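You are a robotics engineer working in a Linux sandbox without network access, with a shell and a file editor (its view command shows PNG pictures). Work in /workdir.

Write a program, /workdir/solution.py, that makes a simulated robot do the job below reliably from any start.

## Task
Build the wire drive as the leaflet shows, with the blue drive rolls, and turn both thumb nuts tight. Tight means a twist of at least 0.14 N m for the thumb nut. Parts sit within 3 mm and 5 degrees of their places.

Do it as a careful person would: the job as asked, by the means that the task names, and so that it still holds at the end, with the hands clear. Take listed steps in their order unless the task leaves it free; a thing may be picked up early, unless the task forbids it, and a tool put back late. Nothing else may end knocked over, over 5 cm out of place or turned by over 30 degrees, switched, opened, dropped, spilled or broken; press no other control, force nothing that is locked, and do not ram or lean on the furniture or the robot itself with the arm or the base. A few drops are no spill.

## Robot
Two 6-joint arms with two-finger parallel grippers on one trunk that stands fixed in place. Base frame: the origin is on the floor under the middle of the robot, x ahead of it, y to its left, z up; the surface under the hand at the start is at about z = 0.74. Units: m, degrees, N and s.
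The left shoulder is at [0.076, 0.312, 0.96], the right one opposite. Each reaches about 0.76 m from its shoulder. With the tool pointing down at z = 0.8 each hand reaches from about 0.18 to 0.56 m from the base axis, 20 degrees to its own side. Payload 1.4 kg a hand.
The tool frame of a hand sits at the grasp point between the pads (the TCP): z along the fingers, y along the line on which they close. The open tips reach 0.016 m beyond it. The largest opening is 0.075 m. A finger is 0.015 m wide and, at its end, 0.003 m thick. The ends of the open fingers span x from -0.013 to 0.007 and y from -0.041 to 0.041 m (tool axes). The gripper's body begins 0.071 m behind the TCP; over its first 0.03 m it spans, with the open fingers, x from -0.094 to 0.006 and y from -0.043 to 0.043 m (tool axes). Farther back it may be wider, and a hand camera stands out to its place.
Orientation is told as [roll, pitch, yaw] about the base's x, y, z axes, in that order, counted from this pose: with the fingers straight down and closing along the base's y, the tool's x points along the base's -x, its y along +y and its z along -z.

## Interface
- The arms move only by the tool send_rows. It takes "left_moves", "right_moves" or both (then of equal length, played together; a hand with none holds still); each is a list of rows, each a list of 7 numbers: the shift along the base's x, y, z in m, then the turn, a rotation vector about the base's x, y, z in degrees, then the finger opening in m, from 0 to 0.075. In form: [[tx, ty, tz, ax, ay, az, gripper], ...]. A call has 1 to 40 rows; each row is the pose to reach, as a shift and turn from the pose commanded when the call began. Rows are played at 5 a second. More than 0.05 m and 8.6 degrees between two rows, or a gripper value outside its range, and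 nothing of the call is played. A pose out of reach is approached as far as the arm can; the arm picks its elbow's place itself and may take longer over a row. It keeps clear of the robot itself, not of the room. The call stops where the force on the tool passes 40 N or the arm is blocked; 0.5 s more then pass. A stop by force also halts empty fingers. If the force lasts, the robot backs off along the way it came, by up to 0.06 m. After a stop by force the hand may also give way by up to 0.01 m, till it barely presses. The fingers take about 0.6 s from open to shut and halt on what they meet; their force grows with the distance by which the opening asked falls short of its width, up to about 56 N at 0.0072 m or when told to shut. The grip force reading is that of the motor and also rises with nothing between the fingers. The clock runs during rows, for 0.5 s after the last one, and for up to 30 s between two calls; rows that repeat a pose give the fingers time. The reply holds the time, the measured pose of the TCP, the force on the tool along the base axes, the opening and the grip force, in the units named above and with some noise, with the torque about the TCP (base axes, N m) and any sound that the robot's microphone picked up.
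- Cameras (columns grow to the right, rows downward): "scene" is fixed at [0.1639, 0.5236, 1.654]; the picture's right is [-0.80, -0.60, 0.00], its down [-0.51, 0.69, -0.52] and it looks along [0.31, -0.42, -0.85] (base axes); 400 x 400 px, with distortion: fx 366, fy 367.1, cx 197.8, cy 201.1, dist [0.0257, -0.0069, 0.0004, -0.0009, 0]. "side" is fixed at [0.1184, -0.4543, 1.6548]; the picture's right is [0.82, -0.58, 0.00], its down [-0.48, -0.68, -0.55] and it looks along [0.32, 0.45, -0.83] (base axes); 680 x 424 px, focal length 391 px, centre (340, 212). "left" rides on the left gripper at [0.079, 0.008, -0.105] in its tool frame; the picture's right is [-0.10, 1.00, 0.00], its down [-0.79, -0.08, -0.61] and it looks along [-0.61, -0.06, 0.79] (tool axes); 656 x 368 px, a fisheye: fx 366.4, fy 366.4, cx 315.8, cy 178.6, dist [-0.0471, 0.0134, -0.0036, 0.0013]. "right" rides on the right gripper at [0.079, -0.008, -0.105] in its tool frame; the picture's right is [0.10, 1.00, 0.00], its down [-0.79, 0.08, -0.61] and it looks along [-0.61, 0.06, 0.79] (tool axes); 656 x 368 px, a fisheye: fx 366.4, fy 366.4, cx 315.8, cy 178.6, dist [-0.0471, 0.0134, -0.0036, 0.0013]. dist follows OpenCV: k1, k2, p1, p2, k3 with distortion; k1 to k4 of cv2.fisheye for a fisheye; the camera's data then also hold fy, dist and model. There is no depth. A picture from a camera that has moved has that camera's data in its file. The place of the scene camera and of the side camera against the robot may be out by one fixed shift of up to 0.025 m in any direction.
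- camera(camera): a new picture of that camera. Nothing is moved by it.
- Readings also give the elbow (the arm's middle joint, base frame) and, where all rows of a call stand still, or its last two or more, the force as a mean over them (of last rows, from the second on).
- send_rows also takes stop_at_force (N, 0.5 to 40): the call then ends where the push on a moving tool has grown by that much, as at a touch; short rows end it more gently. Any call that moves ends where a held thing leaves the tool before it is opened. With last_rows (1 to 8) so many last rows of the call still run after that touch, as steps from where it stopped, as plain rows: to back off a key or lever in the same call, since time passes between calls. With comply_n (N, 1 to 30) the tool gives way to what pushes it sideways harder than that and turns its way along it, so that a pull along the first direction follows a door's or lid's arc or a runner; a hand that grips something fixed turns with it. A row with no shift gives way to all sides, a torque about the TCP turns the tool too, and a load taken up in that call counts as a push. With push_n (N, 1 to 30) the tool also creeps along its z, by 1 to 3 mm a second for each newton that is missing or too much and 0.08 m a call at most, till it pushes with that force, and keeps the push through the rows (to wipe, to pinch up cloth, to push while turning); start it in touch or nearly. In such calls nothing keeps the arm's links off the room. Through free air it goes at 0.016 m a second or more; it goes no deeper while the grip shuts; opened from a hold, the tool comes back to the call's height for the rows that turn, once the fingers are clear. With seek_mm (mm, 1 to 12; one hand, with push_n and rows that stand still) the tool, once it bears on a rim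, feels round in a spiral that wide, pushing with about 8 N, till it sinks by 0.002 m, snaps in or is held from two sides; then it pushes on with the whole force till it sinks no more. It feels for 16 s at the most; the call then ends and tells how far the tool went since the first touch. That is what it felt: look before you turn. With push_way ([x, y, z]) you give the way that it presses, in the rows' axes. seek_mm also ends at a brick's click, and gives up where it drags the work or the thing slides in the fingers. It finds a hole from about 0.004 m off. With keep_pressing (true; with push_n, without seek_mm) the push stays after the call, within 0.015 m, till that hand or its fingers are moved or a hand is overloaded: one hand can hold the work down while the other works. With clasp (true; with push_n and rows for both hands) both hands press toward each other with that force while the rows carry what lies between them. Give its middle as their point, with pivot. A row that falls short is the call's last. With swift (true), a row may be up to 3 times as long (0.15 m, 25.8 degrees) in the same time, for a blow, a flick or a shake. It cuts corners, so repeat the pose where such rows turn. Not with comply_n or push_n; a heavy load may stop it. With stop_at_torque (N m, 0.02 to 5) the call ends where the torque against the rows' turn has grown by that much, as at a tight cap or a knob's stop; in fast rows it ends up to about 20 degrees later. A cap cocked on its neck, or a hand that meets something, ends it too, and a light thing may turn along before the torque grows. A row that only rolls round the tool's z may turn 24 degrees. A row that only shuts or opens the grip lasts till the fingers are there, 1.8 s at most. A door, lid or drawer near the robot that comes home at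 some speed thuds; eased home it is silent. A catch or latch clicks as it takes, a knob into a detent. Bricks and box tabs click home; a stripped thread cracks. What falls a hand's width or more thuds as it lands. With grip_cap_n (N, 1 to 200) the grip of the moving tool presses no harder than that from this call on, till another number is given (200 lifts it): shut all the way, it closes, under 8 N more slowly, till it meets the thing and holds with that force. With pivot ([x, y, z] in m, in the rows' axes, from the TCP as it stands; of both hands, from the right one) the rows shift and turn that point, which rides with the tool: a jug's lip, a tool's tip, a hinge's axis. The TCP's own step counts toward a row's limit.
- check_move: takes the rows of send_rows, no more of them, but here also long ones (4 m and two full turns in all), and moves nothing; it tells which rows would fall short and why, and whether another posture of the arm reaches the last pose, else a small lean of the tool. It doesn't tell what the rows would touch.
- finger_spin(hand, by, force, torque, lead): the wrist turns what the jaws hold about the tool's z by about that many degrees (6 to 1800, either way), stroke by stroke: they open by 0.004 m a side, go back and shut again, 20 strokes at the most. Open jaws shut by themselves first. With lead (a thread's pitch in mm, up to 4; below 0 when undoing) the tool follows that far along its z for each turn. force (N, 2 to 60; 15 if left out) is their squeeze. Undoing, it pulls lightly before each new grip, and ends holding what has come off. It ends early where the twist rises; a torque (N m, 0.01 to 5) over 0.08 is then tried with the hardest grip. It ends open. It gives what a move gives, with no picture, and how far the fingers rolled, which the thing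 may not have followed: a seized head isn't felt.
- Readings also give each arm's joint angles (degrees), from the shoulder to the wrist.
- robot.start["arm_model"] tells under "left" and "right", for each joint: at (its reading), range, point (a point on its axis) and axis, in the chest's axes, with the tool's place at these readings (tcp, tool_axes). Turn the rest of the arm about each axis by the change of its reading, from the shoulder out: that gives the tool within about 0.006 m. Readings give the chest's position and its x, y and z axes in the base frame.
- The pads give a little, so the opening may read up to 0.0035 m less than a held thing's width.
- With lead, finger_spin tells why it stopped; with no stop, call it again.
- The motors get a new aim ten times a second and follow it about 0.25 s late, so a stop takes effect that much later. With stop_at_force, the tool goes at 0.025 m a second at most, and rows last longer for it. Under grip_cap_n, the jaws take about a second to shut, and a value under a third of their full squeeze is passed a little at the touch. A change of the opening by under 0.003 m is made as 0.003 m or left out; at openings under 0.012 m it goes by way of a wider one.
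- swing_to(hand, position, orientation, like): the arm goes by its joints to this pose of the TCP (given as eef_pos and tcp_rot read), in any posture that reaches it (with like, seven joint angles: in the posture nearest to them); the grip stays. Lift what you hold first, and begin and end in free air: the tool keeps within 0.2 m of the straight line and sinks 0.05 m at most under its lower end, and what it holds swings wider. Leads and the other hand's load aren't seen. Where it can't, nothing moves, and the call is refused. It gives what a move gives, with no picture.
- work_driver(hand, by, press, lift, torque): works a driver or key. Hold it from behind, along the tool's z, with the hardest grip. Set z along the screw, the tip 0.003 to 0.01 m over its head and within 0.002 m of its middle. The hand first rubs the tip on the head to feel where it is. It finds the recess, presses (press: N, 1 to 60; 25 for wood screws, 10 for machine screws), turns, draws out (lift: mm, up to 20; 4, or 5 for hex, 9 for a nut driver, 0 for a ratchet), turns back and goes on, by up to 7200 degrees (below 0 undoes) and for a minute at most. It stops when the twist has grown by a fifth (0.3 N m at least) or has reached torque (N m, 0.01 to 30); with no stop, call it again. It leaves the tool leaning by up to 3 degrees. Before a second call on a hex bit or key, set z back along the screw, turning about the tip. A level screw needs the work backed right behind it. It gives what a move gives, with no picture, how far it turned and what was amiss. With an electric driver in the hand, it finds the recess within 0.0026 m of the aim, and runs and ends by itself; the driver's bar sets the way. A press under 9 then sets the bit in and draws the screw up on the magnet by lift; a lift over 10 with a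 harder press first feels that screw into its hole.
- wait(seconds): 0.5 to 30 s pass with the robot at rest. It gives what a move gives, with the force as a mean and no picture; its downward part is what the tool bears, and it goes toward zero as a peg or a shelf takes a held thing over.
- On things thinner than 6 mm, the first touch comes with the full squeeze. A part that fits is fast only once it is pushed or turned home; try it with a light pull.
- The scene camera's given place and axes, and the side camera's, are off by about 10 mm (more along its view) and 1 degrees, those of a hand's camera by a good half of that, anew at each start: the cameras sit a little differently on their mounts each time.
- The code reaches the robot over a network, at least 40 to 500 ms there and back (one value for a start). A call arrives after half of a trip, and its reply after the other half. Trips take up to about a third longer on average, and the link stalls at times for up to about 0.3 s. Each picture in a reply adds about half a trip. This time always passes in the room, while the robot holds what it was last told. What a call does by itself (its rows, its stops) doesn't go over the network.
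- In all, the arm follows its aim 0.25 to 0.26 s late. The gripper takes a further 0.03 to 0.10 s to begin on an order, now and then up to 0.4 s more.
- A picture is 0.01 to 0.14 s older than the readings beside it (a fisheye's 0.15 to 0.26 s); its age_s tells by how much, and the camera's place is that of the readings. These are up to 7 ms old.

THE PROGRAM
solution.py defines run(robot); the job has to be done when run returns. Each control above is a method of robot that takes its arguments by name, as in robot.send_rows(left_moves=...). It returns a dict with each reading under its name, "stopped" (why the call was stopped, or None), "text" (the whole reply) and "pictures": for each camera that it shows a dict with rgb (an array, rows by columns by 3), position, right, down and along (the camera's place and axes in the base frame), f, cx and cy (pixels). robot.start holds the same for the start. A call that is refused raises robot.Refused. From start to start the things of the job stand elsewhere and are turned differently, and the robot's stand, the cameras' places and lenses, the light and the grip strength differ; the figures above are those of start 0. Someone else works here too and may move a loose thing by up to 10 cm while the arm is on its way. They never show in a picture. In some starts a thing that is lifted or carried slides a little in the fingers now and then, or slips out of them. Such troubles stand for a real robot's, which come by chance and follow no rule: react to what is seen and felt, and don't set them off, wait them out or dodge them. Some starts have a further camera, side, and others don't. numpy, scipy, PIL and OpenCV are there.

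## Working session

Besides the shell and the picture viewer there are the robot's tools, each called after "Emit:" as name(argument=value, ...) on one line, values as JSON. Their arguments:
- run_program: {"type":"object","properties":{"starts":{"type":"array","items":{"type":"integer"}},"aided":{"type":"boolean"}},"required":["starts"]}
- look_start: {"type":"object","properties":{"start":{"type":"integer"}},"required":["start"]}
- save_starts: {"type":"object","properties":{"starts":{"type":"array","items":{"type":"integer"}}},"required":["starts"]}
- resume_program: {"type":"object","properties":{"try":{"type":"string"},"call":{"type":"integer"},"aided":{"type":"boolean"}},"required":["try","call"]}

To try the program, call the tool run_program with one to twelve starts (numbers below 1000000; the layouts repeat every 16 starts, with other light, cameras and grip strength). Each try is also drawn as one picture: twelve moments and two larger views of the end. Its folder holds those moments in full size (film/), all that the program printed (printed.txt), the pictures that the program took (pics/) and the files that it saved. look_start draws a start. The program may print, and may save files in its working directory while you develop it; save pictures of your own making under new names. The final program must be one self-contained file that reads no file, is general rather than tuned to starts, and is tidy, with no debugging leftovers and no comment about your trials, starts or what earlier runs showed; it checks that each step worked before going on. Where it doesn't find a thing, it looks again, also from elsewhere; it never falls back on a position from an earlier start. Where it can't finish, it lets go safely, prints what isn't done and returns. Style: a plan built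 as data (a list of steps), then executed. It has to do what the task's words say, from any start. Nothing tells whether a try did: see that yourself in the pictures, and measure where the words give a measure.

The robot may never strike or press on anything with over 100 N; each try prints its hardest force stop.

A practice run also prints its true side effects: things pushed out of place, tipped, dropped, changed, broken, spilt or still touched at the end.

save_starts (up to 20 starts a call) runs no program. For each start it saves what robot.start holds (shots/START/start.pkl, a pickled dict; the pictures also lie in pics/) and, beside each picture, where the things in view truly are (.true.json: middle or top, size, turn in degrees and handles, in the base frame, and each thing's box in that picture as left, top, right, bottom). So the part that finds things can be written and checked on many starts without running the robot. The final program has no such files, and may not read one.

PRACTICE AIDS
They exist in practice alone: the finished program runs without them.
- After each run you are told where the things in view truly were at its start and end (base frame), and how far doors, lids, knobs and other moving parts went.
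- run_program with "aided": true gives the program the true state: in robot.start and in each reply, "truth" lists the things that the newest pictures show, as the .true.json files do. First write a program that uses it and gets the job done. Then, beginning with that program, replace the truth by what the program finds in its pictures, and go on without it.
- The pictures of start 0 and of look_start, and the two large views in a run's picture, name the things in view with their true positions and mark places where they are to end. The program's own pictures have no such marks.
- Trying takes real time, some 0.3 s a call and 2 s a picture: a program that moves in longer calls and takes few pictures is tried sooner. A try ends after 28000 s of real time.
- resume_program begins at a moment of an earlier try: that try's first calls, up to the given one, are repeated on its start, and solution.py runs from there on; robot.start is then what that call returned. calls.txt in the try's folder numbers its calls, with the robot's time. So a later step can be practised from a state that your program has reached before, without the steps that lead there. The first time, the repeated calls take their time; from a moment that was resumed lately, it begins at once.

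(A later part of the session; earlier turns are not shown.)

View /workdir/v/a.png

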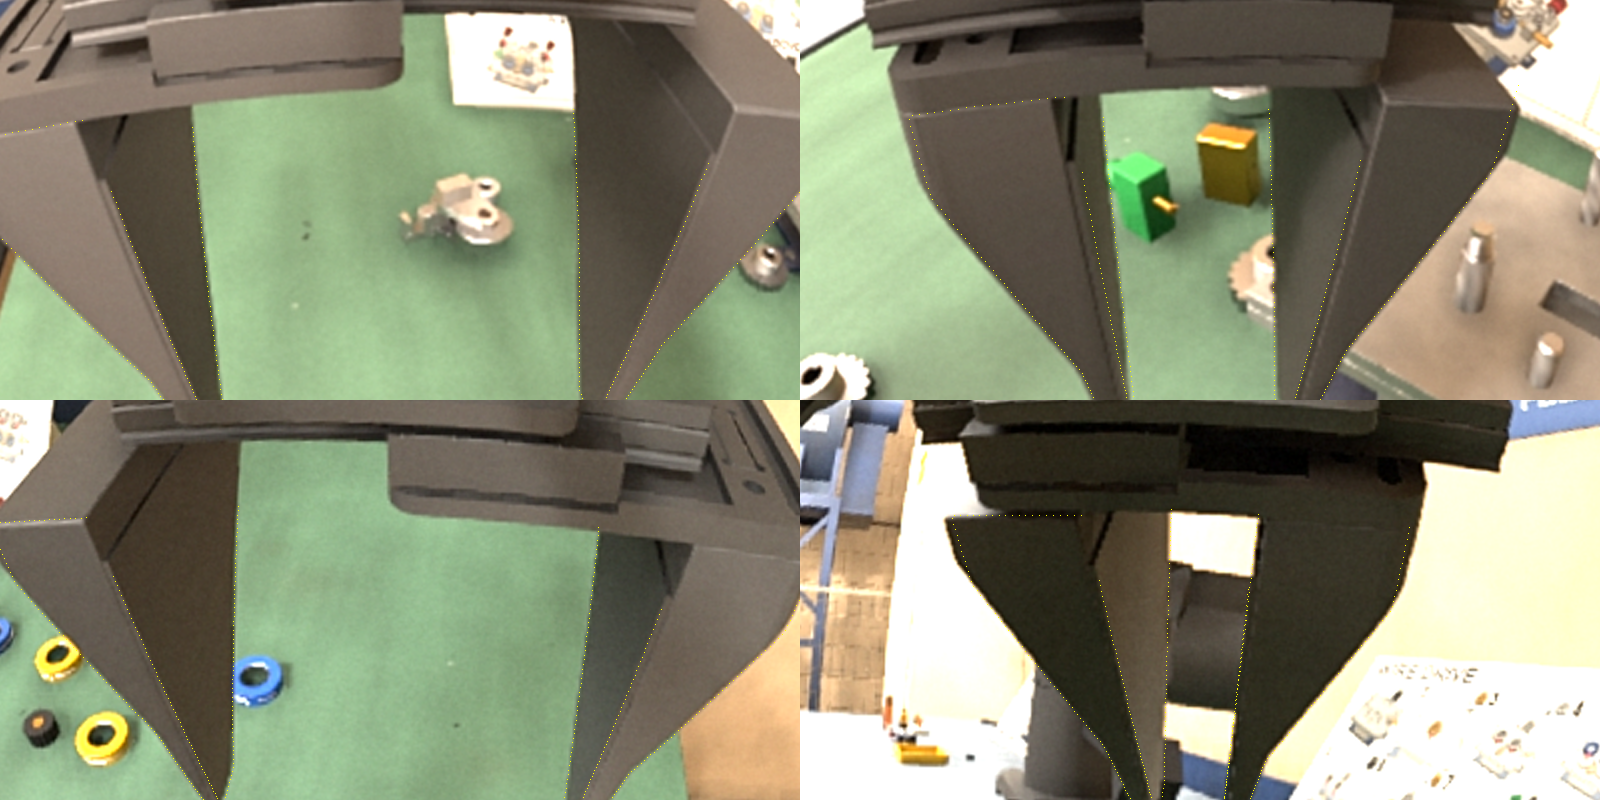

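```bash
cd /workdir && ls -la . src dev runs && cat src/a_math.py src/b_shape.py
```

```text
.:
total 44
drwxr-xr-x  9 agent agent 4096 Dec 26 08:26 .
drwxr-xr-x 22 root  root  4096 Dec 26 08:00 ..
drwxr-xr-x  3 agent agent 4096 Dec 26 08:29 dev
drwxr-xr-x  2 agent agent 4096 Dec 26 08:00 pics
drwxr-xr-x  8 agent agent 4096 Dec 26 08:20 runs
drwxr-xr-x 18 agent agent 4096 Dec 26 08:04 shots
-rw-r--r--  1 agent agent 1343 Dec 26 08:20 solution.py
drwxr-xr-x  2 agent agent 4096 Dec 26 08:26 src
drwxr-xr-x  3 agent agent 4096 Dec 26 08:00 start0
-rw-r--r--  1 agent agent  725 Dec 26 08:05 tools_list.py
drwxr-xr-x  2 agent agent 4096 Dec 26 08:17 v

dev:
total 68
drwxr-xr-x 3 agent agent 4096 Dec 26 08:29 .
drwxr-xr-x 9 agent agent 4096 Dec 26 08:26 ..
drwxr-xr-x 2 agent agent 4096 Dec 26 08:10 __pycache__
-rw-r--r-- 1 agent agent 2719 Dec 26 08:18 ba0.py
-rw-r--r-- 1 agent agent 1444 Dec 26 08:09 ex.py
-rw-r--r-- 1 agent agent 5242 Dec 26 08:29 fing0.pkl
-rw-r--r-- 1 agent agent 2038 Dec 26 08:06 geo.py
-rw-r--r-- 1 agent agent 1555 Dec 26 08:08 kin.py
-rw-r--r-- 1 agent agent 4100 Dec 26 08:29 lib.py
-rw-r--r-- 1 agent agent 1742 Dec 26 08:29 m_fing.py
-rw-r--r-- 1 agent agent 1908 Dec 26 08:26 m_plate.py
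-rw-r--r-- 1 agent agent  697 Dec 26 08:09 mont.py
-rw-r--r-- 1 agent agent 3813 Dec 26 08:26 plate0.pkl
-rw-r--r-- 1 agent agent 4848 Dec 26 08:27 plate1.pkl

runs:
total 32
drwxr-xr-x 8 agent agent 4096 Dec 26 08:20 .
drwxr-xr-x 9 agent agent 4096 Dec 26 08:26 ..
drwxr-xr-x 3 agent agent 4096 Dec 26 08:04 002_start1
drwxr-xr-x 4 agent agent 4096 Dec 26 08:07 003_start1
drwxr-xr-x 4 agent agent 4096 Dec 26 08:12 004_start1
drwxr-xr-x 4 agent agent 4096 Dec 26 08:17 005_start1
drwxr-xr-x 4 agent agent 4096 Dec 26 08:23 006_start1
drwxr-xr-x 4 agent agent 4096 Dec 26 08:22 006_start10

src:
total 32
drwxr-xr-x 2 agent agent 4096 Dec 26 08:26 .
drwxr-xr-x 9 agent agent 4096 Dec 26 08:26 ..
-rw-r--r-- 1 agent agent 1950 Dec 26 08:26 a_math.py
-rw-r--r-- 1 agent agent 6215 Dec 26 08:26 b_shape.py
-rw-r--r-- 1 agent agent 9907 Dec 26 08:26 d_view.py
import math

import cv2
import numpy as np
from scipy.spatial import ConvexHull


# ---------------------------------------------------------------- poses (4 x 4, millimetres)

DOWN = np.diag([-1.0, 1.0, -1.0, 1.0])
inv = np.linalg.inv
norm = np.linalg.norm


def unit(v):
    return np.asarray(v, float) / norm(v)


def wrap(degrees, period=360.0):
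    return (degrees + period / 2) % period - period / 2


def rot(vector):
    return cv2.Rodrigues(np.asarray(vector, float).reshape(3, 1))[0]


def rotvec(matrix):
    r = matrix[:3, :3]
    v = np.array([r[2, 1] - r[1, 2], r[0, 2] - r[2, 0], r[1, 0] - r[0, 1]]) / 2
    sine, cosine = norm(v), (np.trace(r) - 1) / 2
    if sine < 1e-9:
        return v if cosine > 0 else cv2.Rodrigues(np.ascontiguousarray(r))[0].ravel()
    return v * math.atan2(sine, cosine) / sine


def pose(place=(0, 0, 0), axes=None):
    t = np.eye(4)
    t[:3, 3] = place
    if axes is not None:
        t[:3, :3] = axes[:3, :3]
    return t


def shift(x=0.0, y=0.0, z=0.0):
    return pose((x, y, z))


def turn(axis, degrees):
    return pose(axes=rot(np.eye(3)["xyz".index(axis)] * math.radians(degrees)))


def twist(v):
    """The pose for a shift v[:3] and a rotation vector v[3:]."""
    return pose(v[:3], rot(v[3:]))


def untwist(t):
    return np.r_[t[:3, 3], rotvec(t)]


def apply(t, points):
    return np.asarray(points, float) @ t[:3, :3].T + t[:3, 3]


def heading(t):
    return math.degrees(math.atan2(t[1, 0] - t[0, 1], t[0, 0] + t[1, 1]))


def lean(t):
    return math.degrees(math.acos(min(1.0, max(-1.0, t[2, 2]))))


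def angle(t):
    return math.degrees(norm(rotvec(t)))


def upright(t):
    return pose(t[:3, 3], turn("z", heading(t)))


def between(a, b, share):
    return pose(a[:3, 3] + share * (b[:3, 3] - a[:3, 3]),
                rot(share * rotvec(b @ inv(a))) @ a[:3, :3])


def cross(a, b):
    return a[..., [1, 2, 0]] * b[..., [2, 0, 1]] - a[..., [2, 0, 1]] * b[..., [1, 2, 0]]


# ---------------------------------------------------------------- shapes made of simple solids

ALONG = {"z": np.eye(4), "x": turn("y", 90), "y": turn("x", -90)}


class Shape:
    """Cylinders and convex blocks, with the edges that a camera can see on them."""

    def __init__(self, step=1.5):
        self.step = step
        self.curves, self.barrels, self.cylinders, self.blocks, self.skin = [], [], [], [], []
        self.points = self.tangents = self.planes = None

    def line(self, a, b):
        a, b = np.asarray(a, float), np.asarray(b, float)
        n = max(2, round(norm(b - a) / self.step + 0.013))
        share = (np.arange(n)[:, None] + 0.5) / n
        self.curves.append((a + share * (b - a), np.tile(unit(b - a), (n, 1))))

    def loop(self, corners):
        for a, b in zip(corners, np.roll(corners, 1, axis=0)):
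            self.line(a, b)

    def ring(self, centre, radius, axis="z"):
        n = max(12, round(2 * math.pi * radius / self.step))
        a = np.arange(n) * 2 * math.pi / n
        frame = pose(centre, ALONG[axis])
        self.curves.append((apply(frame, np.c_[radius * np.cos(a), radius * np.sin(a), 0 * a]),
                            np.c_[-np.sin(a), np.cos(a), 0 * a] @ frame[:3, :3].T))

    def cylinder(self, foot, radius, length, axis="z", rims=(0, 1), sides=True):
        frame = pose(foot, ALONG[axis])
        self.cylinders.append((frame, radius, length))
        for end in rims:
            self.ring(apply(frame, (0, 0, end * length)), radius, axis)
        if sides:
            self.barrels.append((frame, radius, length))
        a, h = np.meshgrid(np.linspace(0, 2 * math.pi, max(8, int(radius * 2.5)), endpoint=False),
                           np.linspace(0, length, max(2, int(length / 3) + 1)))
        rim = np.c_[radius * np.cos(a).ravel(), radius * np.sin(a).ravel(), h.ravel()]
        self.skin += [apply(frame, rim * (k, k, 1)) for k in (1, 0.5)]

    def block(self, corners):
        corners = np.asarray(corners, float)
        planes = np.unique(ConvexHull(corners).equations.round(5), axis=0)
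        self.blocks.append((planes, corners))

    def prism(self, outline, low, high, rims=(0, 1), sides=True):
        levels = [np.c_[outline, np.full(len(outline), float(z))] for z in (low, high)]
        self.block(np.vstack(levels))
        for end in rims:
            self.loop(levels[end])
        for a, b in zip(*levels) if sides else ():
            self.line(a, b)
        for level in levels:
            for a, b in zip(level, np.roll(level, 1, axis=0)):
                self.skin.append(np.linspace(a, b, max(2, int(norm(b - a) / 3))))

    def box(self, xs, ys, zs, **options):
        self.prism(rectangle(xs, ys), *zs, **options)

    def done(self):
        self.points, self.tangents = (np.vstack(c) for c in zip(*self.curves))
        self.skin = np.vstack(self.skin) if self.skin else self.points
        everything = np.vstack([self.points, self.skin] + [c for _, c in self.blocks])
        self.centre = (everything.min(0) + everything.max(0)) / 2
        self.radius = norm(everything - self.centre, axis=1).max()
        return self

    def edges(self, eye):
        """Points and tangents of the fixed edges and of the barrels' outlines as seen from eye."""
        points, tangents = [self.points], [self.tangents]
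        for frame, radius, length in self.barrels:
            e = (eye - frame[:3, 3]) @ frame[:3, :3]
            spread = math.acos(min(1.0, radius / max(math.hypot(e[0], e[1]), 1e-6)))
            n = max(2, round(length / self.step + 0.013))
            for a in math.atan2(e[1], e[0]) + np.array([-spread, spread]):
                foot = apply(frame, (radius * math.cos(a), radius * math.sin(a), 0))
                points.append(foot + np.outer((np.arange(n) + 0.5) * length / n, frame[:3, 2]))
                tangents.append(np.tile(frame[:3, 2], (n, 1)))
        return np.vstack(points), np.vstack(tangents)

    def hides(self, eye, points, grow=-0.15):
        """Which of the points lie behind a solid, seen from eye."""
        way = points - eye
        reach = norm(way, axis=1)
        way = way / reach[:, None]
        along = way @ (self.centre - eye)
        near = (norm(self.centre - eye) ** 2 - along ** 2 < (self.radius + 3) ** 2) & (along - self.radius < reach)
        hidden = np.zeros(len(points), bool)
        if not near.any():
            return hidden
        way, reach = way[near], reach[near] - 0.3
        hit = np.zeros(len(way), bool)
        for frame, radius, length in self.cylinders:
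            e, d = (eye - frame[:3, 3]) @ frame[:3, :3], way @ frame[:3, :3] + 1e-9
            a, b = d[:, 0] ** 2 + d[:, 1] ** 2, d[:, 0] * e[0] + d[:, 1] * e[1]
            square = b * b - a * (e[0] ** 2 + e[1] ** 2 - (radius + grow) ** 2)
            root = np.sqrt(np.maximum(square, 0))
            low, high = (-grow - e[2]) / d[:, 2], (length + grow - e[2]) / d[:, 2]
            enter = np.maximum(np.maximum((-b - root) / a, np.minimum(low, high)), 0)
            hit |= enter < np.minimum(np.minimum((root - b) / a, np.maximum(low, high)), reach)
        for planes, _ in self.blocks:
            slope = way @ planes[:, :3].T + 1e-9
            meets = (grow - planes[:, :3] @ eye - planes[:, 3]) / slope
            enter = np.where(slope < 0, meets, 0).max(1)
            hit |= enter < np.minimum(np.where(slope > 0, meets, 1e9).min(1), reach)
        hidden[near] = hit
        return hidden

    def distance(self, points):
        """About how far each point lies outside the solids (below 0 inside)."""
        least = np.full(len(points), 1e3)
        for frame, radius, length in self.cylinders:
            p = (points - frame[:3, 3]) @ frame[:3, :3]
            out, over = np.hypot(p[:, 0], p[:, 1]) - radius, np.abs(p[:, 2] - length / 2) - length / 2
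            least = np.minimum(least, np.where((out > 0) & (over > 0), np.hypot(out, over), np.maximum(out, over)))
        for planes, _ in self.blocks:
            least = np.minimum(least, (points @ planes[:, :3].T + planes[:, 3]).max(1))
        return least


def rectangle(xs, ys):
    return np.array([(xs[0], ys[0]), (xs[1], ys[0]), (xs[1], ys[1]), (xs[0], ys[1])], float)
```

```bash
cd /workdir && cat src/d_view.py dev/lib.py
```

```text
# ---------------------------------------------------------------- pictures and fitting shapes to them

class View:
    """One picture with its lens; frame is the camera's pose in the base frame."""

    def __init__(self, picture):
        self.rgb = np.asarray(picture["rgb"])[:, :, :3]
        self.size = np.array(self.rgb.shape[1::-1])
        self.focal = np.array([picture["f"], picture.get("fy") or picture["f"]], float)
        self.middle = np.array([picture["cx"], picture["cy"]], float) - 0.5
        self.fisheye = picture.get("model") == "fisheye"
        given = picture.get("dist")
        self.dist = np.zeros(5) if given is None else np.asarray(given, float)
        u, _, v = np.linalg.svd(np.array([picture[k] for k in ("right", "down", "along")], float).T)
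        self.given = pose(np.asarray(picture["position"], float) * 1000, u @ v)
        self.frame = self.given
        self.covers = []
        self._tensor = self._maps = None

    def pixels(self, points):
        """Pixels of points given in the camera's own frame."""
        d = self.dist
        if self.fisheye:
            r = np.hypot(points[..., 0], points[..., 1]) + 1e-9
            t = np.arctan2(r, points[..., 2])
            s = t * t
            flat = points[..., :2] * (t * (1 + s * (d[0] + s * (d[1] + s * (d[2] + s * d[3])))) / r)[..., None]
        else:
            flat = points[..., :2] / np.maximum(points[..., 2:], 1e-6)
            s = np.minimum((flat ** 2).sum(-1, keepdims=True), 2.0)
            flat = flat * (1 + s * (d[0] + s * (d[1] + s * d[4])))
        return flat * self.focal + self.middle

    def project(self, points):
        return self.pixels(apply(inv(self.frame), points))

    def rays(self, pixels):
        """Directions in the base frame."""
        d = self.dist
        flat = (np.asarray(pixels, float) - self.middle) / self.focal
        bent = norm(flat, axis=-1, keepdims=True) + 1e-9
        t = bent
        for _ in range(6):
            s = t * t
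            t = bent / (1 + s * (d[0] + s * (d[1] + s * (d[2] + s * d[3] if self.fisheye else d[4]))))
        t = t if self.fisheye else np.arctan(t)
        return np.concatenate([flat / bent * np.sin(t), np.cos(t)], -1) @ self.frame[:3, :3].T

    def on_level(self, pixels, z):
        way = self.rays(pixels)
        return self.frame[:3, 3] + way * (z - self.frame[2, 3]) / np.minimum(way[..., 2:], -1e-3)

    def inside(self, pixels, margin=2):
        return np.all((pixels >= margin) & (pixels <= self.size - 1 - margin), axis=-1)

    @property
    def tensor(self):
        """Squared colour gradients (xx, xy, yy) at twice the picture's size, in units of a faint edge."""
        if self._tensor is None:
            colour = self.rgb.astype(np.float32) * np.float32(110 / np.clip(np.median(self.rgb[..., 1]), 50, 160))
            colour = cv2.transform(colour, np.float32([[0.4, 0.4, 0.2], [0.6, -0.6, 0], [0.3, 0.3, -0.6]]))
            colour = cv2.GaussianBlur(cv2.resize(colour, None, fx=2, fy=2, interpolation=cv2.INTER_CUBIC), (0, 0), 1.0)
            gx, gy = (cv2.Scharr(colour, cv2.CV_32F, *order, scale=1 / 16) for order in ((1, 0), (0, 1)))
            add = np.ones((1, 3), np.float32)
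            tensor = cv2.merge([cv2.transform(a * b, add) for a, b in ((gx, gx), (gx, gy), (gy, gy))])
            grain = math.sqrt(np.percentile(tensor[::7, ::7, 0] + tensor[::7, ::7, 2], 35))
            self._tensor = tensor / np.float32((2.0 + 1.5 * grain) ** 2)
        return self._tensor

    def strength(self, pixels, normals):
        """Gradient across the normals, and how purely it runs that way; pixels is (n, m, 2)."""
        t = cv2.remap(self.tensor, (pixels * 2 + 0.5).astype(np.float32), None, cv2.INTER_LINEAR)
        x, y = normals[:, :1], normals[:, 1:]
        across = np.maximum(t[..., 0] * x * x + 2 * t[..., 1] * x * y + t[..., 2] * y * y, 0)
        return np.sqrt(across), across / (t[..., 0] + t[..., 2] + 1e-6)

    def candidates(self, pixels, normals, reach):
        """Offsets along the normals of the edges within reach, and their weights."""
        offsets = np.arange(-reach - 0.5, reach + 0.6, 0.5)
        s, pure = self.strength(pixels[:, None] + offsets[None, :, None] * normals[:, None], normals)
        a, b, c = s[:, :-2], s[:, 1:-1], s[:, 2:]
        peak = (b > a) & (b >= c)
        fine = 0.25 * (c - a) / np.maximum(2 * b - a - c, 1e-6)
        return offsets[1:-1] + np.where(peak, fine, 0), peak * pure[:, 1:-1] ** 5 * b * b / (1 + b * b)

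    @property
    def maps(self):
        """Thinned and blurred edges for each of eight directions, at half size."""
        if self._maps is None:
            t = cv2.resize(self.tensor, tuple(map(int, self.size)), interpolation=cv2.INTER_AREA)
            total = t[..., 0] + t[..., 2] + 1e-6
            self._maps = []
            for a in np.arange(8) * math.pi / 8:
                x, y = math.cos(a), math.sin(a)
                across = t[..., 0] * x * x + 2 * t[..., 1] * x * y + t[..., 2] * y * y
                pure = (across / total) ** 2
                edge = cv2.dilate(pure ** 2 * pure * across / (3 + across), np.ones((2, 2), np.uint8), anchor=(0, 0))[::2, ::2]
                self._maps.append(cv2.GaussianBlur(edge, (0, 0), 0.9) - 0.7 * cv2.GaussianBlur(edge, (0, 0), 4))
            self._maps = np.array(self._maps)
        return self._maps


def outline(view, shape, place, others=()):
    """The shape's visible edge points: in its own frame, their pixels, the normals there, and pixels per mm."""
    to_camera = inv(view.frame) @ place
    eye = inv(to_camera)[:3, 3]
    points, tangents = shape.edges(eye)
    seen = apply(to_camera, points)
    keep = (seen[:, 2] > 5) & view.inside(view.pixels(seen), 3)
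    points, tangents = points[keep], tangents[keep]
    keep = ~shape.hides(eye, points)
    for group, grow in ((others, 0.4), (view.covers, 1.2)):
        for other, where in group:
            if keep.any():
                change = inv(where) @ place
                keep[keep] = ~other.hides(apply(change, eye), apply(change, points[keep]), grow)
    points, tangents = points[keep], tangents[keep]
    seen = apply(to_camera, points)
    pixels = view.pixels(seen)
    way = view.pixels(seen + 0.1 * tangents @ to_camera[:3, :3].T) - pixels
    length = norm(way, axis=1) + 1e-9
    return points, pixels, np.c_[-way[:, 1], way[:, 0]] / length[:, None], length * 10


def evidence(view, shape, place, others, sigma):
    """Normal equations for a small move of the shape in its own frame; its matched and its whole edge length."""
    points, pixels, normals, scale = outline(view, shape, place, others)
    if len(points) < 4:
        return np.zeros((6, 6)), np.zeros(6), 0.0, 0.0
    offsets, weights = view.candidates(pixels, normals, math.ceil(2.5 * sigma))
    weights = weights * np.exp(-offsets ** 2 / (2 * sigma ** 2))
    total = weights.sum(1)
    miss = (weights * offsets).sum(1) / (total + 1e-9)
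    length = np.minimum(scale * shape.step, 5.0)
    trust = total / (total + 0.15) * length / (12 * sigma ** 2)
    to_camera = inv(view.frame) @ place
    seen = apply(to_camera, points)
    slope = np.stack([((view.pixels(seen + 0.01 * to_camera[:3, k]) - pixels) * normals).sum(1) for k in range(3)], 1) * 100
    rows = np.hstack([slope, cross(points, slope)])
    return (rows.T * trust) @ rows, rows.T @ (trust * miss), (weights.max(1) * length).sum(), length.sum()


class Fit:
    def __init__(self, place, score, length, information):
        self.place, self.score, self.length, self.information = place, score, length, information


def belief(shifts, turns):
    """Information for standard deviations along (mm) and about (degrees) a shape's own axes."""
    return np.diag(np.r_[np.broadcast_to(shifts, 3), np.radians(np.broadcast_to(turns, 3))] ** -2.0)


def fit(views, shape, start, prior, others=(), expected=None, sigmas=(3, 2, 1.4, 1, 0.8, 0.8)):
    """Moves the shape from start until its edges lie on those of the pictures."""
    place, expected = start, start if expected is None else expected
    for sigma in sigmas:
        for _ in range(2):
            left, right, matched, length = map(sum, zip(*(evidence(v, shape, place, others, sigma) for v in views)))
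            step = np.linalg.solve(left + prior, right - prior @ untwist(inv(expected) @ place))
            place = place @ twist(step)
            if step @ left @ step < 0.05:
                break
    return Fit(place, matched / max(length, 1e-6), length, left)


def best_slides(view, shape, place, others, reach, count=3):
    """The slides of the shape's picture, within reach pixels, at which its edges match best."""
    _, pixels, normals, scale = outline(view, shape, place, others)
    if len(pixels) < 8:
        return []
    pick = slice(None, None, max(1, len(pixels) // 300))
    pixels, normals, scale = pixels[pick], normals[pick], np.minimum(scale[pick] * shape.step, 5.0)
    r = int(reach / 2) + 1
    maps = np.pad(view.maps, ((0, 0), (r, r + 1), (r, r + 1)))
    way = np.round(np.arctan2(normals[:, 1], normals[:, 0]) * 8 / math.pi).astype(int) % 8
    total = np.zeros((2 * r + 1, 2 * r + 1), np.float32)
    for k, (u, v), weight in zip(way, np.round((pixels - 0.5) / 2).astype(int), scale / scale.sum()):
        total += maps[k, v:v + 2 * r + 1, u:u + 2 * r + 1] * np.float32(weight)
    rows, columns = np.nonzero(total >= cv2.dilate(total, np.ones((5, 5), np.uint8)))
    order = np.argsort(-total[rows, columns])[:count]
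    middle = pixels.mean(0)
    return [(total[rows[i], columns[i]], middle, middle + 2.0 * np.array([columns[i] - r, rows[i] - r])) for i in order]


def swung(view, place, old, new):
    """The place turned about the camera so that what showed at pixel old shows at pixel new."""
    about = pose(view.frame[:3, 3])
    return about @ pose(axes=rot(cross(view.rays(old), view.rays(new)))) @ inv(about) @ place
import glob,os,json,sys,pickle,time
_src=sorted(glob.glob('/workdir/src/*.py'))
for _f in _src: exec(compile(open(_f).read(),_f,'exec'))
np.set_printoptions(precision=2,suppress=True,linewidth=170)
def loadpic(path):
    p=json.load(open(path+'.json'));p['rgb']=cv2.imread(path+'.png')[:,:,::-1].copy();return p
def loadview(path): return View(loadpic(path))
def draw(view,items,scale=2,crop=None,flip=True,gain=1.0):
    im=cv2.resize(np.clip(view.rgb[:,:,::-1]*float(gain),0,255).astype('uint8'),None,fx=scale,fy=scale,interpolation=cv2.INTER_CUBIC)
    cols=[(0,255,255),(255,0,255),(255,255,0),(0,0,255),(0,255,0)];allp=[]
    for i,(s,T) in enumerate(items):
        _,px,_,_=outline(view,s,T,[x for j,x in enumerate(items) if j!=i]);allp.append(px)
        for u,v in (px+0.5)*scale-0.5: 
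            im[int(round(v)),int(round(u))]=cols[i%5]
            if scale>2: im[int(round(v)):int(round(v))+2,int(round(u)):int(round(u))+2]=cols[i%5]
    if crop:
        c=view.project(apply(items[0][1],items[0][0].centre))*scale;w,h=crop[0]*scale,crop[1]*scale
        im=cv2.getRectSubPix(im,(int(w),int(h)),(float(round(c[0]))+0.5,float(round(c[1]))+0.5))
    return im[::-1,::-1].copy() if flip and view.fisheye else im
def mont(path,ims,cols,labels=None):
    ims=[i.copy() for i in ims]
    if labels:
        for i,l in zip(ims,labels): cv2.putText(i,str(l),(3,13),0,0.45,(255,255,255),1)
    h=max(i.shape[0] for i in ims);w=max(i.shape[1] for i in ims)
    ims=[np.pad(i,((0,h-i.shape[0]),(0,w-i.shape[1]),(0,0))) for i in ims]
    while len(ims)%cols: ims.append(np.zeros_like(ims[0]))
    cv2.imwrite(path,np.vstack([np.hstack(ims[i:i+cols]) for i in range(0,len(ims),cols)]))
def calibrate(make,P,free,obs,sigmas=(1.5,1,1,0.8,0.8),prior=None,poseprior=None):
    """obs: list of [view,place,others]; each has its own 6-dof pose. Fits the free dimension parameters."""
    P=dict(P);P0=dict(P)
    for sigma in sigmas:
        cache={};n=len(free)
        def shapes(v):
            a=getattr(v,'arg',())
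            if a not in cache: cache[a]=make(P,*a),[make({**P,k:P[k]+1e-3},*a) for k in free]
            return cache[a]
        H=np.eye(n)/9.0;g=-np.array([P[k]-P0[k] for k in free])/9.0;keep=[]
        for k,w in (prior or {}).items(): i=free.index(k);H[i,i]+=w;g[i]-=w*(P[k]-P0[k])
        for o in obs:
            vs,T,others=o[:3];vs=vs if isinstance(vs,list) else [vs]
            A=np.zeros((6+n,6+n));b=np.zeros(6+n)
            for v in vs:
                S,Sd=shapes(v);pts,px,nr,sc=outline(v,S,T,others)
                if len(pts)<4: continue
                C=inv(v.frame)@T;eye=inv(C)[:3,3];allp,_=S.edges(eye)
                d={tuple(p):i for i,p in enumerate(allp)};idx=[d[tuple(p)] for p in pts]
                off,w=v.candidates(px,nr,math.ceil(2.5*sigma));w=w*np.exp(-off**2/2/sigma**2);tot=w.sum(1);miss=(w*off).sum(1)/(tot+1e-9)
                tr=tot/(tot+0.15)*np.minimum(sc*S.step,5)/(12*sigma**2);seen=apply(C,pts)
                sl=np.stack([((v.pixels(seen+0.01*C[:3,k])-px)*nr).sum(1) for k in range(3)],1)*100
                cols=[]
                for s in Sd:
                    e=s.edges(eye)[0]
                    cols.append(((e[idx]-pts)*sl).sum(1)*1e3 if len(e)==len(allp) else np.zeros(len(pts)))
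                J=np.hstack([sl,cross(pts,sl),np.array(cols).T]);A+=(J.T*tr)@J;b+=J.T@(tr*miss)
            A[:6,:6]+=belief(20,10) if poseprior is None else poseprior
            if len(o)>3: b[:6]-=poseprior@untwist(inv(o[3])@T)
            K=np.linalg.solve(A[:6,:6],np.c_[A[:6,6:],b[:6]]);H+=A[6:,6:]-A[6:,:6]@K[:,:n];g+=b[6:]-A[6:,:6]@K[:,n];keep.append(K)
        d=np.linalg.solve(H,g)
        for k,x in zip(free,d): P[k]+=x
        for o,K in zip(obs,keep): o[1]=o[1]@twist(K[:,n]-K[:,:n]@d)
    print(', '.join(f'{k}={P[k]:.2f}({s:.2f})' for k,s in zip(free,np.sqrt(np.diag(inv(H))))))
    return P
def rpy(e): return turn('z',e[2])@turn('y',e[1])@turn('x',e[0])@DOWN
def toolpose(o,n): return pose(np.array(o[n+'_eef_pos'])*1000,rpy(o[n+'_tcp_rot']))
def startpkl(s): return pickle.load(open(f'/workdir/shots/{s}/start.pkl','rb'))
```

```bash
cd /workdir && cat dev/m_plate.py dev/m_fing.py dev/kin.py dev/ex.py dev/geo.py dev/mont.py; cat solution.py
```

```text
import sys; sys.path.insert(0,'/workdir/dev')
from lib import *
P=dict(w=85,yb=60,yf=-60,th=10,sx=77,sy=-52,sr=3.5,ax=13.5,ay=42,ah=29,ar=4,gx=30,gy=-22,gh=26,gr=5,gs=19,gt=4,my=-35,mh=14,mr=4,tx=68,ty=16,tH=21,tr=3,
 pw=12.5,p0=-10,p1=5,ix0=-75,ix1=-57,i0=-11,i1=5,ox0=57,ox1=73,o0=-11,o1=5,oh=24,wy=-2.5,wz=15,or1=5,oe1=110,or0=2.5,oe0=45)
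def make(P):
    g=type('o',(),P);s=Shape(2.0)
    s.box((-g.w,g.w),(g.yf,g.yb),(-g.th,0))
    for k in (-1,1):
        s.ring((k*g.sx,g.sy,0),g.sr)
        s.cylinder((k*g.ax,g.ay,0),g.ar,g.ah)
        s.cylinder((k*g.gx,g.gy,0),g.gr,g.gs);s.cylinder((k*g.gx,g.gy,g.gs),g.gt,g.gh-g.gs,rims=(1,))
        s.cylinder((k*g.tx,g.ty,0),g.tr,g.tH)
    s.cylinder((0,g.my,0),g.mr,g.mh)
    s.loop(np.c_[rectangle((-g.pw,g.pw),(g.p0,g.p1)),np.zeros(4)]);s.loop(np.c_[rectangle((g.ix0,g.ix1),(g.i0,g.i1)),np.zeros(4)])
    s.box((g.ox0,g.ox1),(g.o0,g.o1),(0,g.oh))
    s.cylinder((g.ox1,g.wy,g.wz),g.or1,g.oe1-g.ox1,'x');s.cylinder((g.oe0,g.wy,g.wz),g.or0,g.ox0-g.oe0,'x')
    return s.done()
def dark_cover(v):
    pass
if __name__=='__main__':
    S=make(P);obs=[]
    names=[f[:-4] for f in sorted(glob.glob('runs/005_start1/pics/*t.png'))]
    names=[n for n in names if 3<int(n.split('/')[-1][:3])<38 or 100<int(n.split('/')[-1][:3])<116]
    T0=shift(503,44.7,796.6)@turn('z',-89)
    for n in names:
        v=loadview(n);best=None
        for T1 in (T0,T0@turn('y',-3.5),T0@turn('y',3.5)):
          for sc,a,b in best_slides(v,S,T1,(),50):
            f=fit([v],S,swung(v,T1,a,b),belief(10,5),sigmas=(5,4,3,2,1.4,1,0.8))
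            if best is None or f.score>best.score: best=f
        print(n[-9:],round(best.score,2),best.place[:3,3],np.degrees(rotvec(best.place@inv(T0))));obs.append([v,best.place,()])
    pickle.dump([(n,o[1]) for n,o in zip(names,obs)],open('dev/plate0.pkl','wb'))
    mont('v/a.png',[draw(o[0],[(S,o[1])],2,(400,240)) for o in obs[::4]],2)
import sys; sys.path.insert(0,'/workdir/dev')
from lib import *
# y is measured outward from the nominal pad face
P=dict(x0=7,xr=6,i0=0,i3=2,o0=2.5,z1=-2,o1=7,z2=-52,o2=24,z3=-63,o3=24.5,xt=-3,fx=-45,fz=-20,fi=1.2,z3b=-63,o3b=24.5)
def add(s,g,op,dx=0):
    for k in (-1,1):
        Y=lambda y:k*(op/2+y)
        xn=lambda z:g.x0+(g.xr-g.x0)*(16-z)/79
        yi=lambda z:g.i0+(g.i3-g.i0)*(16-z)/79
        z3,o3=(g.z3,g.o3) if k>0 else (g.z3b,g.o3b)
        N=lambda y,z:(xn(z),Y(y),z)
        s.line(N(yi(16),16),N(yi(-50),-50))
        outer=[N(g.o0,16),N(g.o1,g.z1),N(g.o2,g.z2),N(o3,z3)]
        for a,b in zip(outer,outer[1:]): s.line(a,b)
        s.line(N(yi(16),16),N(g.o0,16))
        s.line((g.xt,Y(g.i0),16),(g.fx,Y(g.fi),g.fz));s.line((g.xt,Y(g.i0),16),N(yi(16),16))
        if k>0: s.line(N(yi(z3),z3),N(o3,z3))
def make(P,op=75):
    g=type('o',(),P);s=Shape(1.0);add(s,g,op);return s.done()
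if __name__=='__main__':
    obs=[]
    S=make(P)
    for st in range(16):
        d=startpkl(st)
        for n in ('left','right'):
            v=View(d['pictures'][n]);v.frame=inv(toolpose(d,n))@v.given;best=None
            for dz in (-14,-7,0,7,14):
                T=pose(v.frame[:3,2]*dz)
                for sc,a,b in best_slides(v,S,T,(),50,2):
                    T1=pose(T[:3,3]+(v.rays(b)-v.rays(a))*110)
                    f=fit([v],S,T1,belief(10,0.7),sigmas=(4,3,2,1.4))
                    if best is None or f.score>best.score: best=f
            obs.append([v,best.place,()]);print(st,n,round(best.score,2),untwist(inv(v.frame)@inv(best.place)@v.frame)*[1,1,1,57,57,57])
    pickle.dump([o[1] for o in obs],open('dev/fing0.pkl','wb'))
    mont('v/a.png',[draw(o[0],[(S,o[1])],1,(460,240),gain=2) for o in obs[:12]],3)
import numpy as np
from scipy.spatial.transform import Rotation as Rot
R0=np.diag([-1.,1,-1])
def rpy2R(e): return Rot.from_euler('xyz',e,degrees=True).as_matrix()@R0
def R2rpy(R): return Rot.from_matrix(R@R0).as_euler('xyz',degrees=True)
def rot(v):
    t=np.linalg.norm(v)
    if t<1e-12: return np.eye(3)
    k=v/t;K=np.array([[0,-k[2],k[1]],[k[2],0,-k[0]],[-k[1],k[0],0]])
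    return np.eye(3)+np.sin(t)*K+(1-np.cos(t))*K@K
class Kin:
    def __init__(s,start,n):
        m=start['arm_model'][n];s.at=np.array(m['at']);s.rng=np.array(m['range'])
        C=np.array(start['chest axes']).T;c=np.array(start['chest position'])
        s.pt=np.array(m['point'])@C.T+c;s.ax=np.array(m['axis'])@C.T
        s.tcp=C@np.array(m['tcp'])+c;s.R=C@np.array(m['tool_axes']).T
    def fk(s,q):
        R=np.eye(3);t=np.zeros(3);P=[];A=[]
        for i in range(7):
            P.append(R@s.pt[i]+t);A.append(R@s.ax[i])
            r=rot(s.ax[i]*np.radians(q[i]-s.at[i]))
            t=t+R@(s.pt[i]-r@s.pt[i]);R=R@r
        return R@s.tcp+t,R@s.R,np.array(P),np.array(A)
    def ik(s,p,R,q=None):
        q=s.at.copy() if q is None else np.array(q,float)
        for it in range(60):
            p1,R1,P,A=s.fk(q)
            e=np.r_[p-p1,0.2*Rot.from_matrix(R@R1.T).as_rotvec()]
            if np.linalg.norm(e)<1e-5: break
            J=np.vstack([np.cross(A,p1-P).T,0.2*A.T])
            dq=np.degrees(np.linalg.solve(J.T@J+1e-5*np.eye(7),J.T@e))
            dq*=min(1,20/np.abs(dq).max());q=np.clip(q+dq,s.rng[:,0],s.rng[:,1])
        return q,np.linalg.norm(e)
import numpy as np, time
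from kin import *
np.set_printoptions(precision=4,suppress=True,linewidth=160)
def Rz(a): return rot(np.array([0,0,np.radians(a)]))
def Ry(a): return rot(np.array([0,np.radians(a),0]))
class Arm:
    def __init__(s,robot,name):
        s.r=robot;s.n=name;s.p=np.array(robot.start[name+'_eef_pos']);s.R=rpy2R(robot.start[name+'_tcp_rot']);s.g=0.075
        s.K=Kin(robot.start,name) if 'arm_model' in robot.start else None;s.q=np.array(robot.start[name+'_joint angles'])
    def ok(s,p,R):
        q,e=s.K.ik(np.array(p),R,s.q);return e<1e-4 and q[3]>28 and abs(q[4])<85 and abs(q[6])<115
    def go(s,p,R,g=None,hold=2,step=0.03,**kw):
        if np.shape(R)==(3,): R=rpy2R(R)
        p=np.array(p,float);g=s.g if g is None else g
        if not s.ok(p,R): print('unreachable',p,R2rpy(R));return None
        rv=Rot.from_matrix(R@s.R.T).as_rotvec(degrees=True);d=p-s.p
        n=int(max(1,np.ceil(np.linalg.norm(d)/step),np.ceil(np.linalg.norm(rv)/7)))
        rows=[[*(d*k/n),*(rv*k/n),g] for k in range(1,n+1)]; rows+=[rows[-1]]*hold
        o=s.r.send_rows(**{s.n+'_moves':[[float(x) for x in r] for r in rows]},**kw)
        s.p,s.R,s.g=p,R,g;s.o=o;s.q=np.array(o[s.n+'_joint angles'])
        print(s.n,'cmd',p,R2rpy(R).round(1),'err',((np.array(o[s.n+'_eef_pos'])-p)*1000).round(1),o[s.n+'_tcp_rot'],o['stopped'],o[s.n+'_contact_force'],o['time_s'])
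        return o
    def pic(s): return s.r.camera(camera=s.n)
import numpy as np, cv2, json
from scipy.spatial.transform import Rotation as Rot
def load(path):
    p=json.load(open(path+'.json'))
    for k in ('position','right','down','along','dist'):
        if k in p: p[k]=np.array(p[k],float)
    p['rgb']=cv2.imread(path+'.png')[:,:,::-1].copy()
    return p
def camR(p):
    R=np.array([p['right'],p['down'],p['along']],float).T
    u,_,v=np.linalg.svd(R); return u@v
def projc(p,X):
    X=np.atleast_2d(X); f=p['f']; fy=p.get('fy',f); d=p.get('dist')
    if p.get('model')=='fisheye':
        r=np.hypot(X[:,0],X[:,1])+1e-12; t=np.arctan2(r,X[:,2]); t2=t*t
        s=t*(1+t2*(d[0]+t2*(d[1]+t2*(d[2]+t2*d[3]))))/r
        x,y=X[:,0]*s,X[:,1]*s
    else:
        x,y=X[:,0]/X[:,2],X[:,1]/X[:,2]
        if d is not None:
            r2=x*x+y*y; k=1+r2*(d[0]+r2*(d[1]+r2*d[4]))
            x,y=x*k+2*d[2]*x*y+d[3]*(r2+2*x*x), y*k+d[2]*(r2+2*y*y)+2*d[3]*x*y
    return np.stack([f*x+p['cx'],fy*y+p['cy']],1)
def proj(p,X):
    return projc(p,(np.atleast_2d(X)-p['position'])@camR(p))
def raysc(p,uv):
    uv=np.atleast_2d(uv).astype(float); f=p['f']; fy=p.get('fy',f); d=p.get('dist')
    x,y=(uv[:,0]-p['cx'])/f,(uv[:,1]-p['cy'])/fy
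    if p.get('model')=='fisheye':
        td=np.hypot(x,y)+1e-12; t=td.copy()
        for _ in range(10):
            t2=t*t; t=td/(1+t2*(d[0]+t2*(d[1]+t2*(d[2]+t2*d[3]))))
        s=np.sin(t)/td; return np.stack([x*s,y*s,np.cos(t)],1)
    if d is not None:
        x0,y0=x.copy(),y.copy()
        for _ in range(8):
            r2=x*x+y*y; k=1+r2*(d[0]+r2*(d[1]+r2*d[4]))
            x,y=(x0-2*d[2]*x*y-d[3]*(r2+2*x*x))/k,(y0-d[2]*(r2+2*y*y)-2*d[3]*x*y)/k
    v=np.stack([x,y,np.ones_like(x)],1); return v/np.linalg.norm(v,axis=1)[:,None]
def rays(p,uv): return raysc(p,uv)@camR(p).T
def onplane(p,uv,z):
    r=rays(p,uv); return p['position']+r*((z-p['position'][2])/r[:,2])[:,None]
def tri(obs):
    A=np.zeros((3,3));b=np.zeros(3)
    for p,uv in obs:
        r=rays(p,uv)[0];M=np.eye(3)-np.outer(r,r);A+=M;b+=M@p['position']
    return np.linalg.solve(A,b)
import sys,cv2,numpy as np
# usage: mont.py out cols scale rot files...
out,cols,sc,rot=sys.argv[1],int(sys.argv[2]),float(sys.argv[3]),int(sys.argv[4])
ims=[]
for f in sys.argv[5:]:
    im=cv2.imread(f)
    if rot: im=im[::-1,::-1].copy()
    im=cv2.resize(im,None,fx=sc,fy=sc,interpolation=cv2.INTER_CUBIC if sc>1 else cv2.INTER_AREA)
    cv2.putText(im,f.split('/')[-1][:-4],(4,14),0,0.45,(0,255,255),1);ims.append(im)
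h=max(i.shape[0] for i in ims);w=max(i.shape[1] for i in ims)
ims=[np.pad(i,((0,h-i.shape[0]),(0,w-i.shape[1]),(0,0))) for i in ims]
while len(ims)%cols: ims.append(np.zeros_like(ims[0]))
cv2.imwrite(out,np.vstack([np.hstack(ims[i:i+cols]) for i in range(0,len(ims),cols)]))
import sys,pickle; sys.path.insert(0,'/workdir/dev')
from ex import *
def run(robot):
    L=Arm(robot,'left');Rr=Arm(robot,'right')
    log=[]
    def rec(tag,A,o): log.append((tag,A.n,A.p.copy(),A.R.copy(),{k:v for k,v in o.items() if k!='pictures'}))
    if robot.start['left_eef_pos'][1]>0.4 and robot.start['right_eef_pos'][1]<-0.4 and robot.start['right_eef_pos'][2]>1.0:
        Rr.go([0.36,-0.3,0.95],Rz(40)@Ry(-30)@R0)
        Rr.go([0.36,-0.02,0.90],Rz(55)@Ry(-45)@R0)
        for yaw,g in ((-35,0.075),(-35,0.0),(0,0.075),(55,0.075),(55,0.03),(55,0),(-80,0.075),(-120,0.075)):
            L.go([0.40,0.07,0.85],[0,0,yaw],g,hold=5); Rr.pic(); L.pic()
        Rr.go([0.36,-0.15,0.95],Rz(55)@Ry(-48)@R0)
        for yaw in (-120,-35,55):
            L.go([0.42,0.05,0.82],[0,0,yaw],0.075); Rr.pic()
        robot.camera(camera='side')
        for g in (0.05,0.03,0.015,0):
            Rr.go(Rr.p,Rr.R,g,hold=5);Rr.pic()
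        Rr.go([0.3,-0.4,0.95],[0,-10,0],0.075)
    P=np.array([0.5,0.05,0.87]);R=Rz(-15)@Ry(-20)@R0
    L.go([0.4,0.2,0.9],R);rec('a',L,L.go(P,R))
    for k in range(3): rec('w',L,robot.wait(seconds=1.0))
    for ax in (2,0,1):
        d=np.eye(3)[ax]*0.002
        for sgn,n in ((1,8),(-1,16),(1,8)):
            for k in range(n): rec('s%d'%ax,L,L.go(L.p+d*sgn,R,hold=0))
    pickle.dump(log,open('log.pkl','wb'))
```

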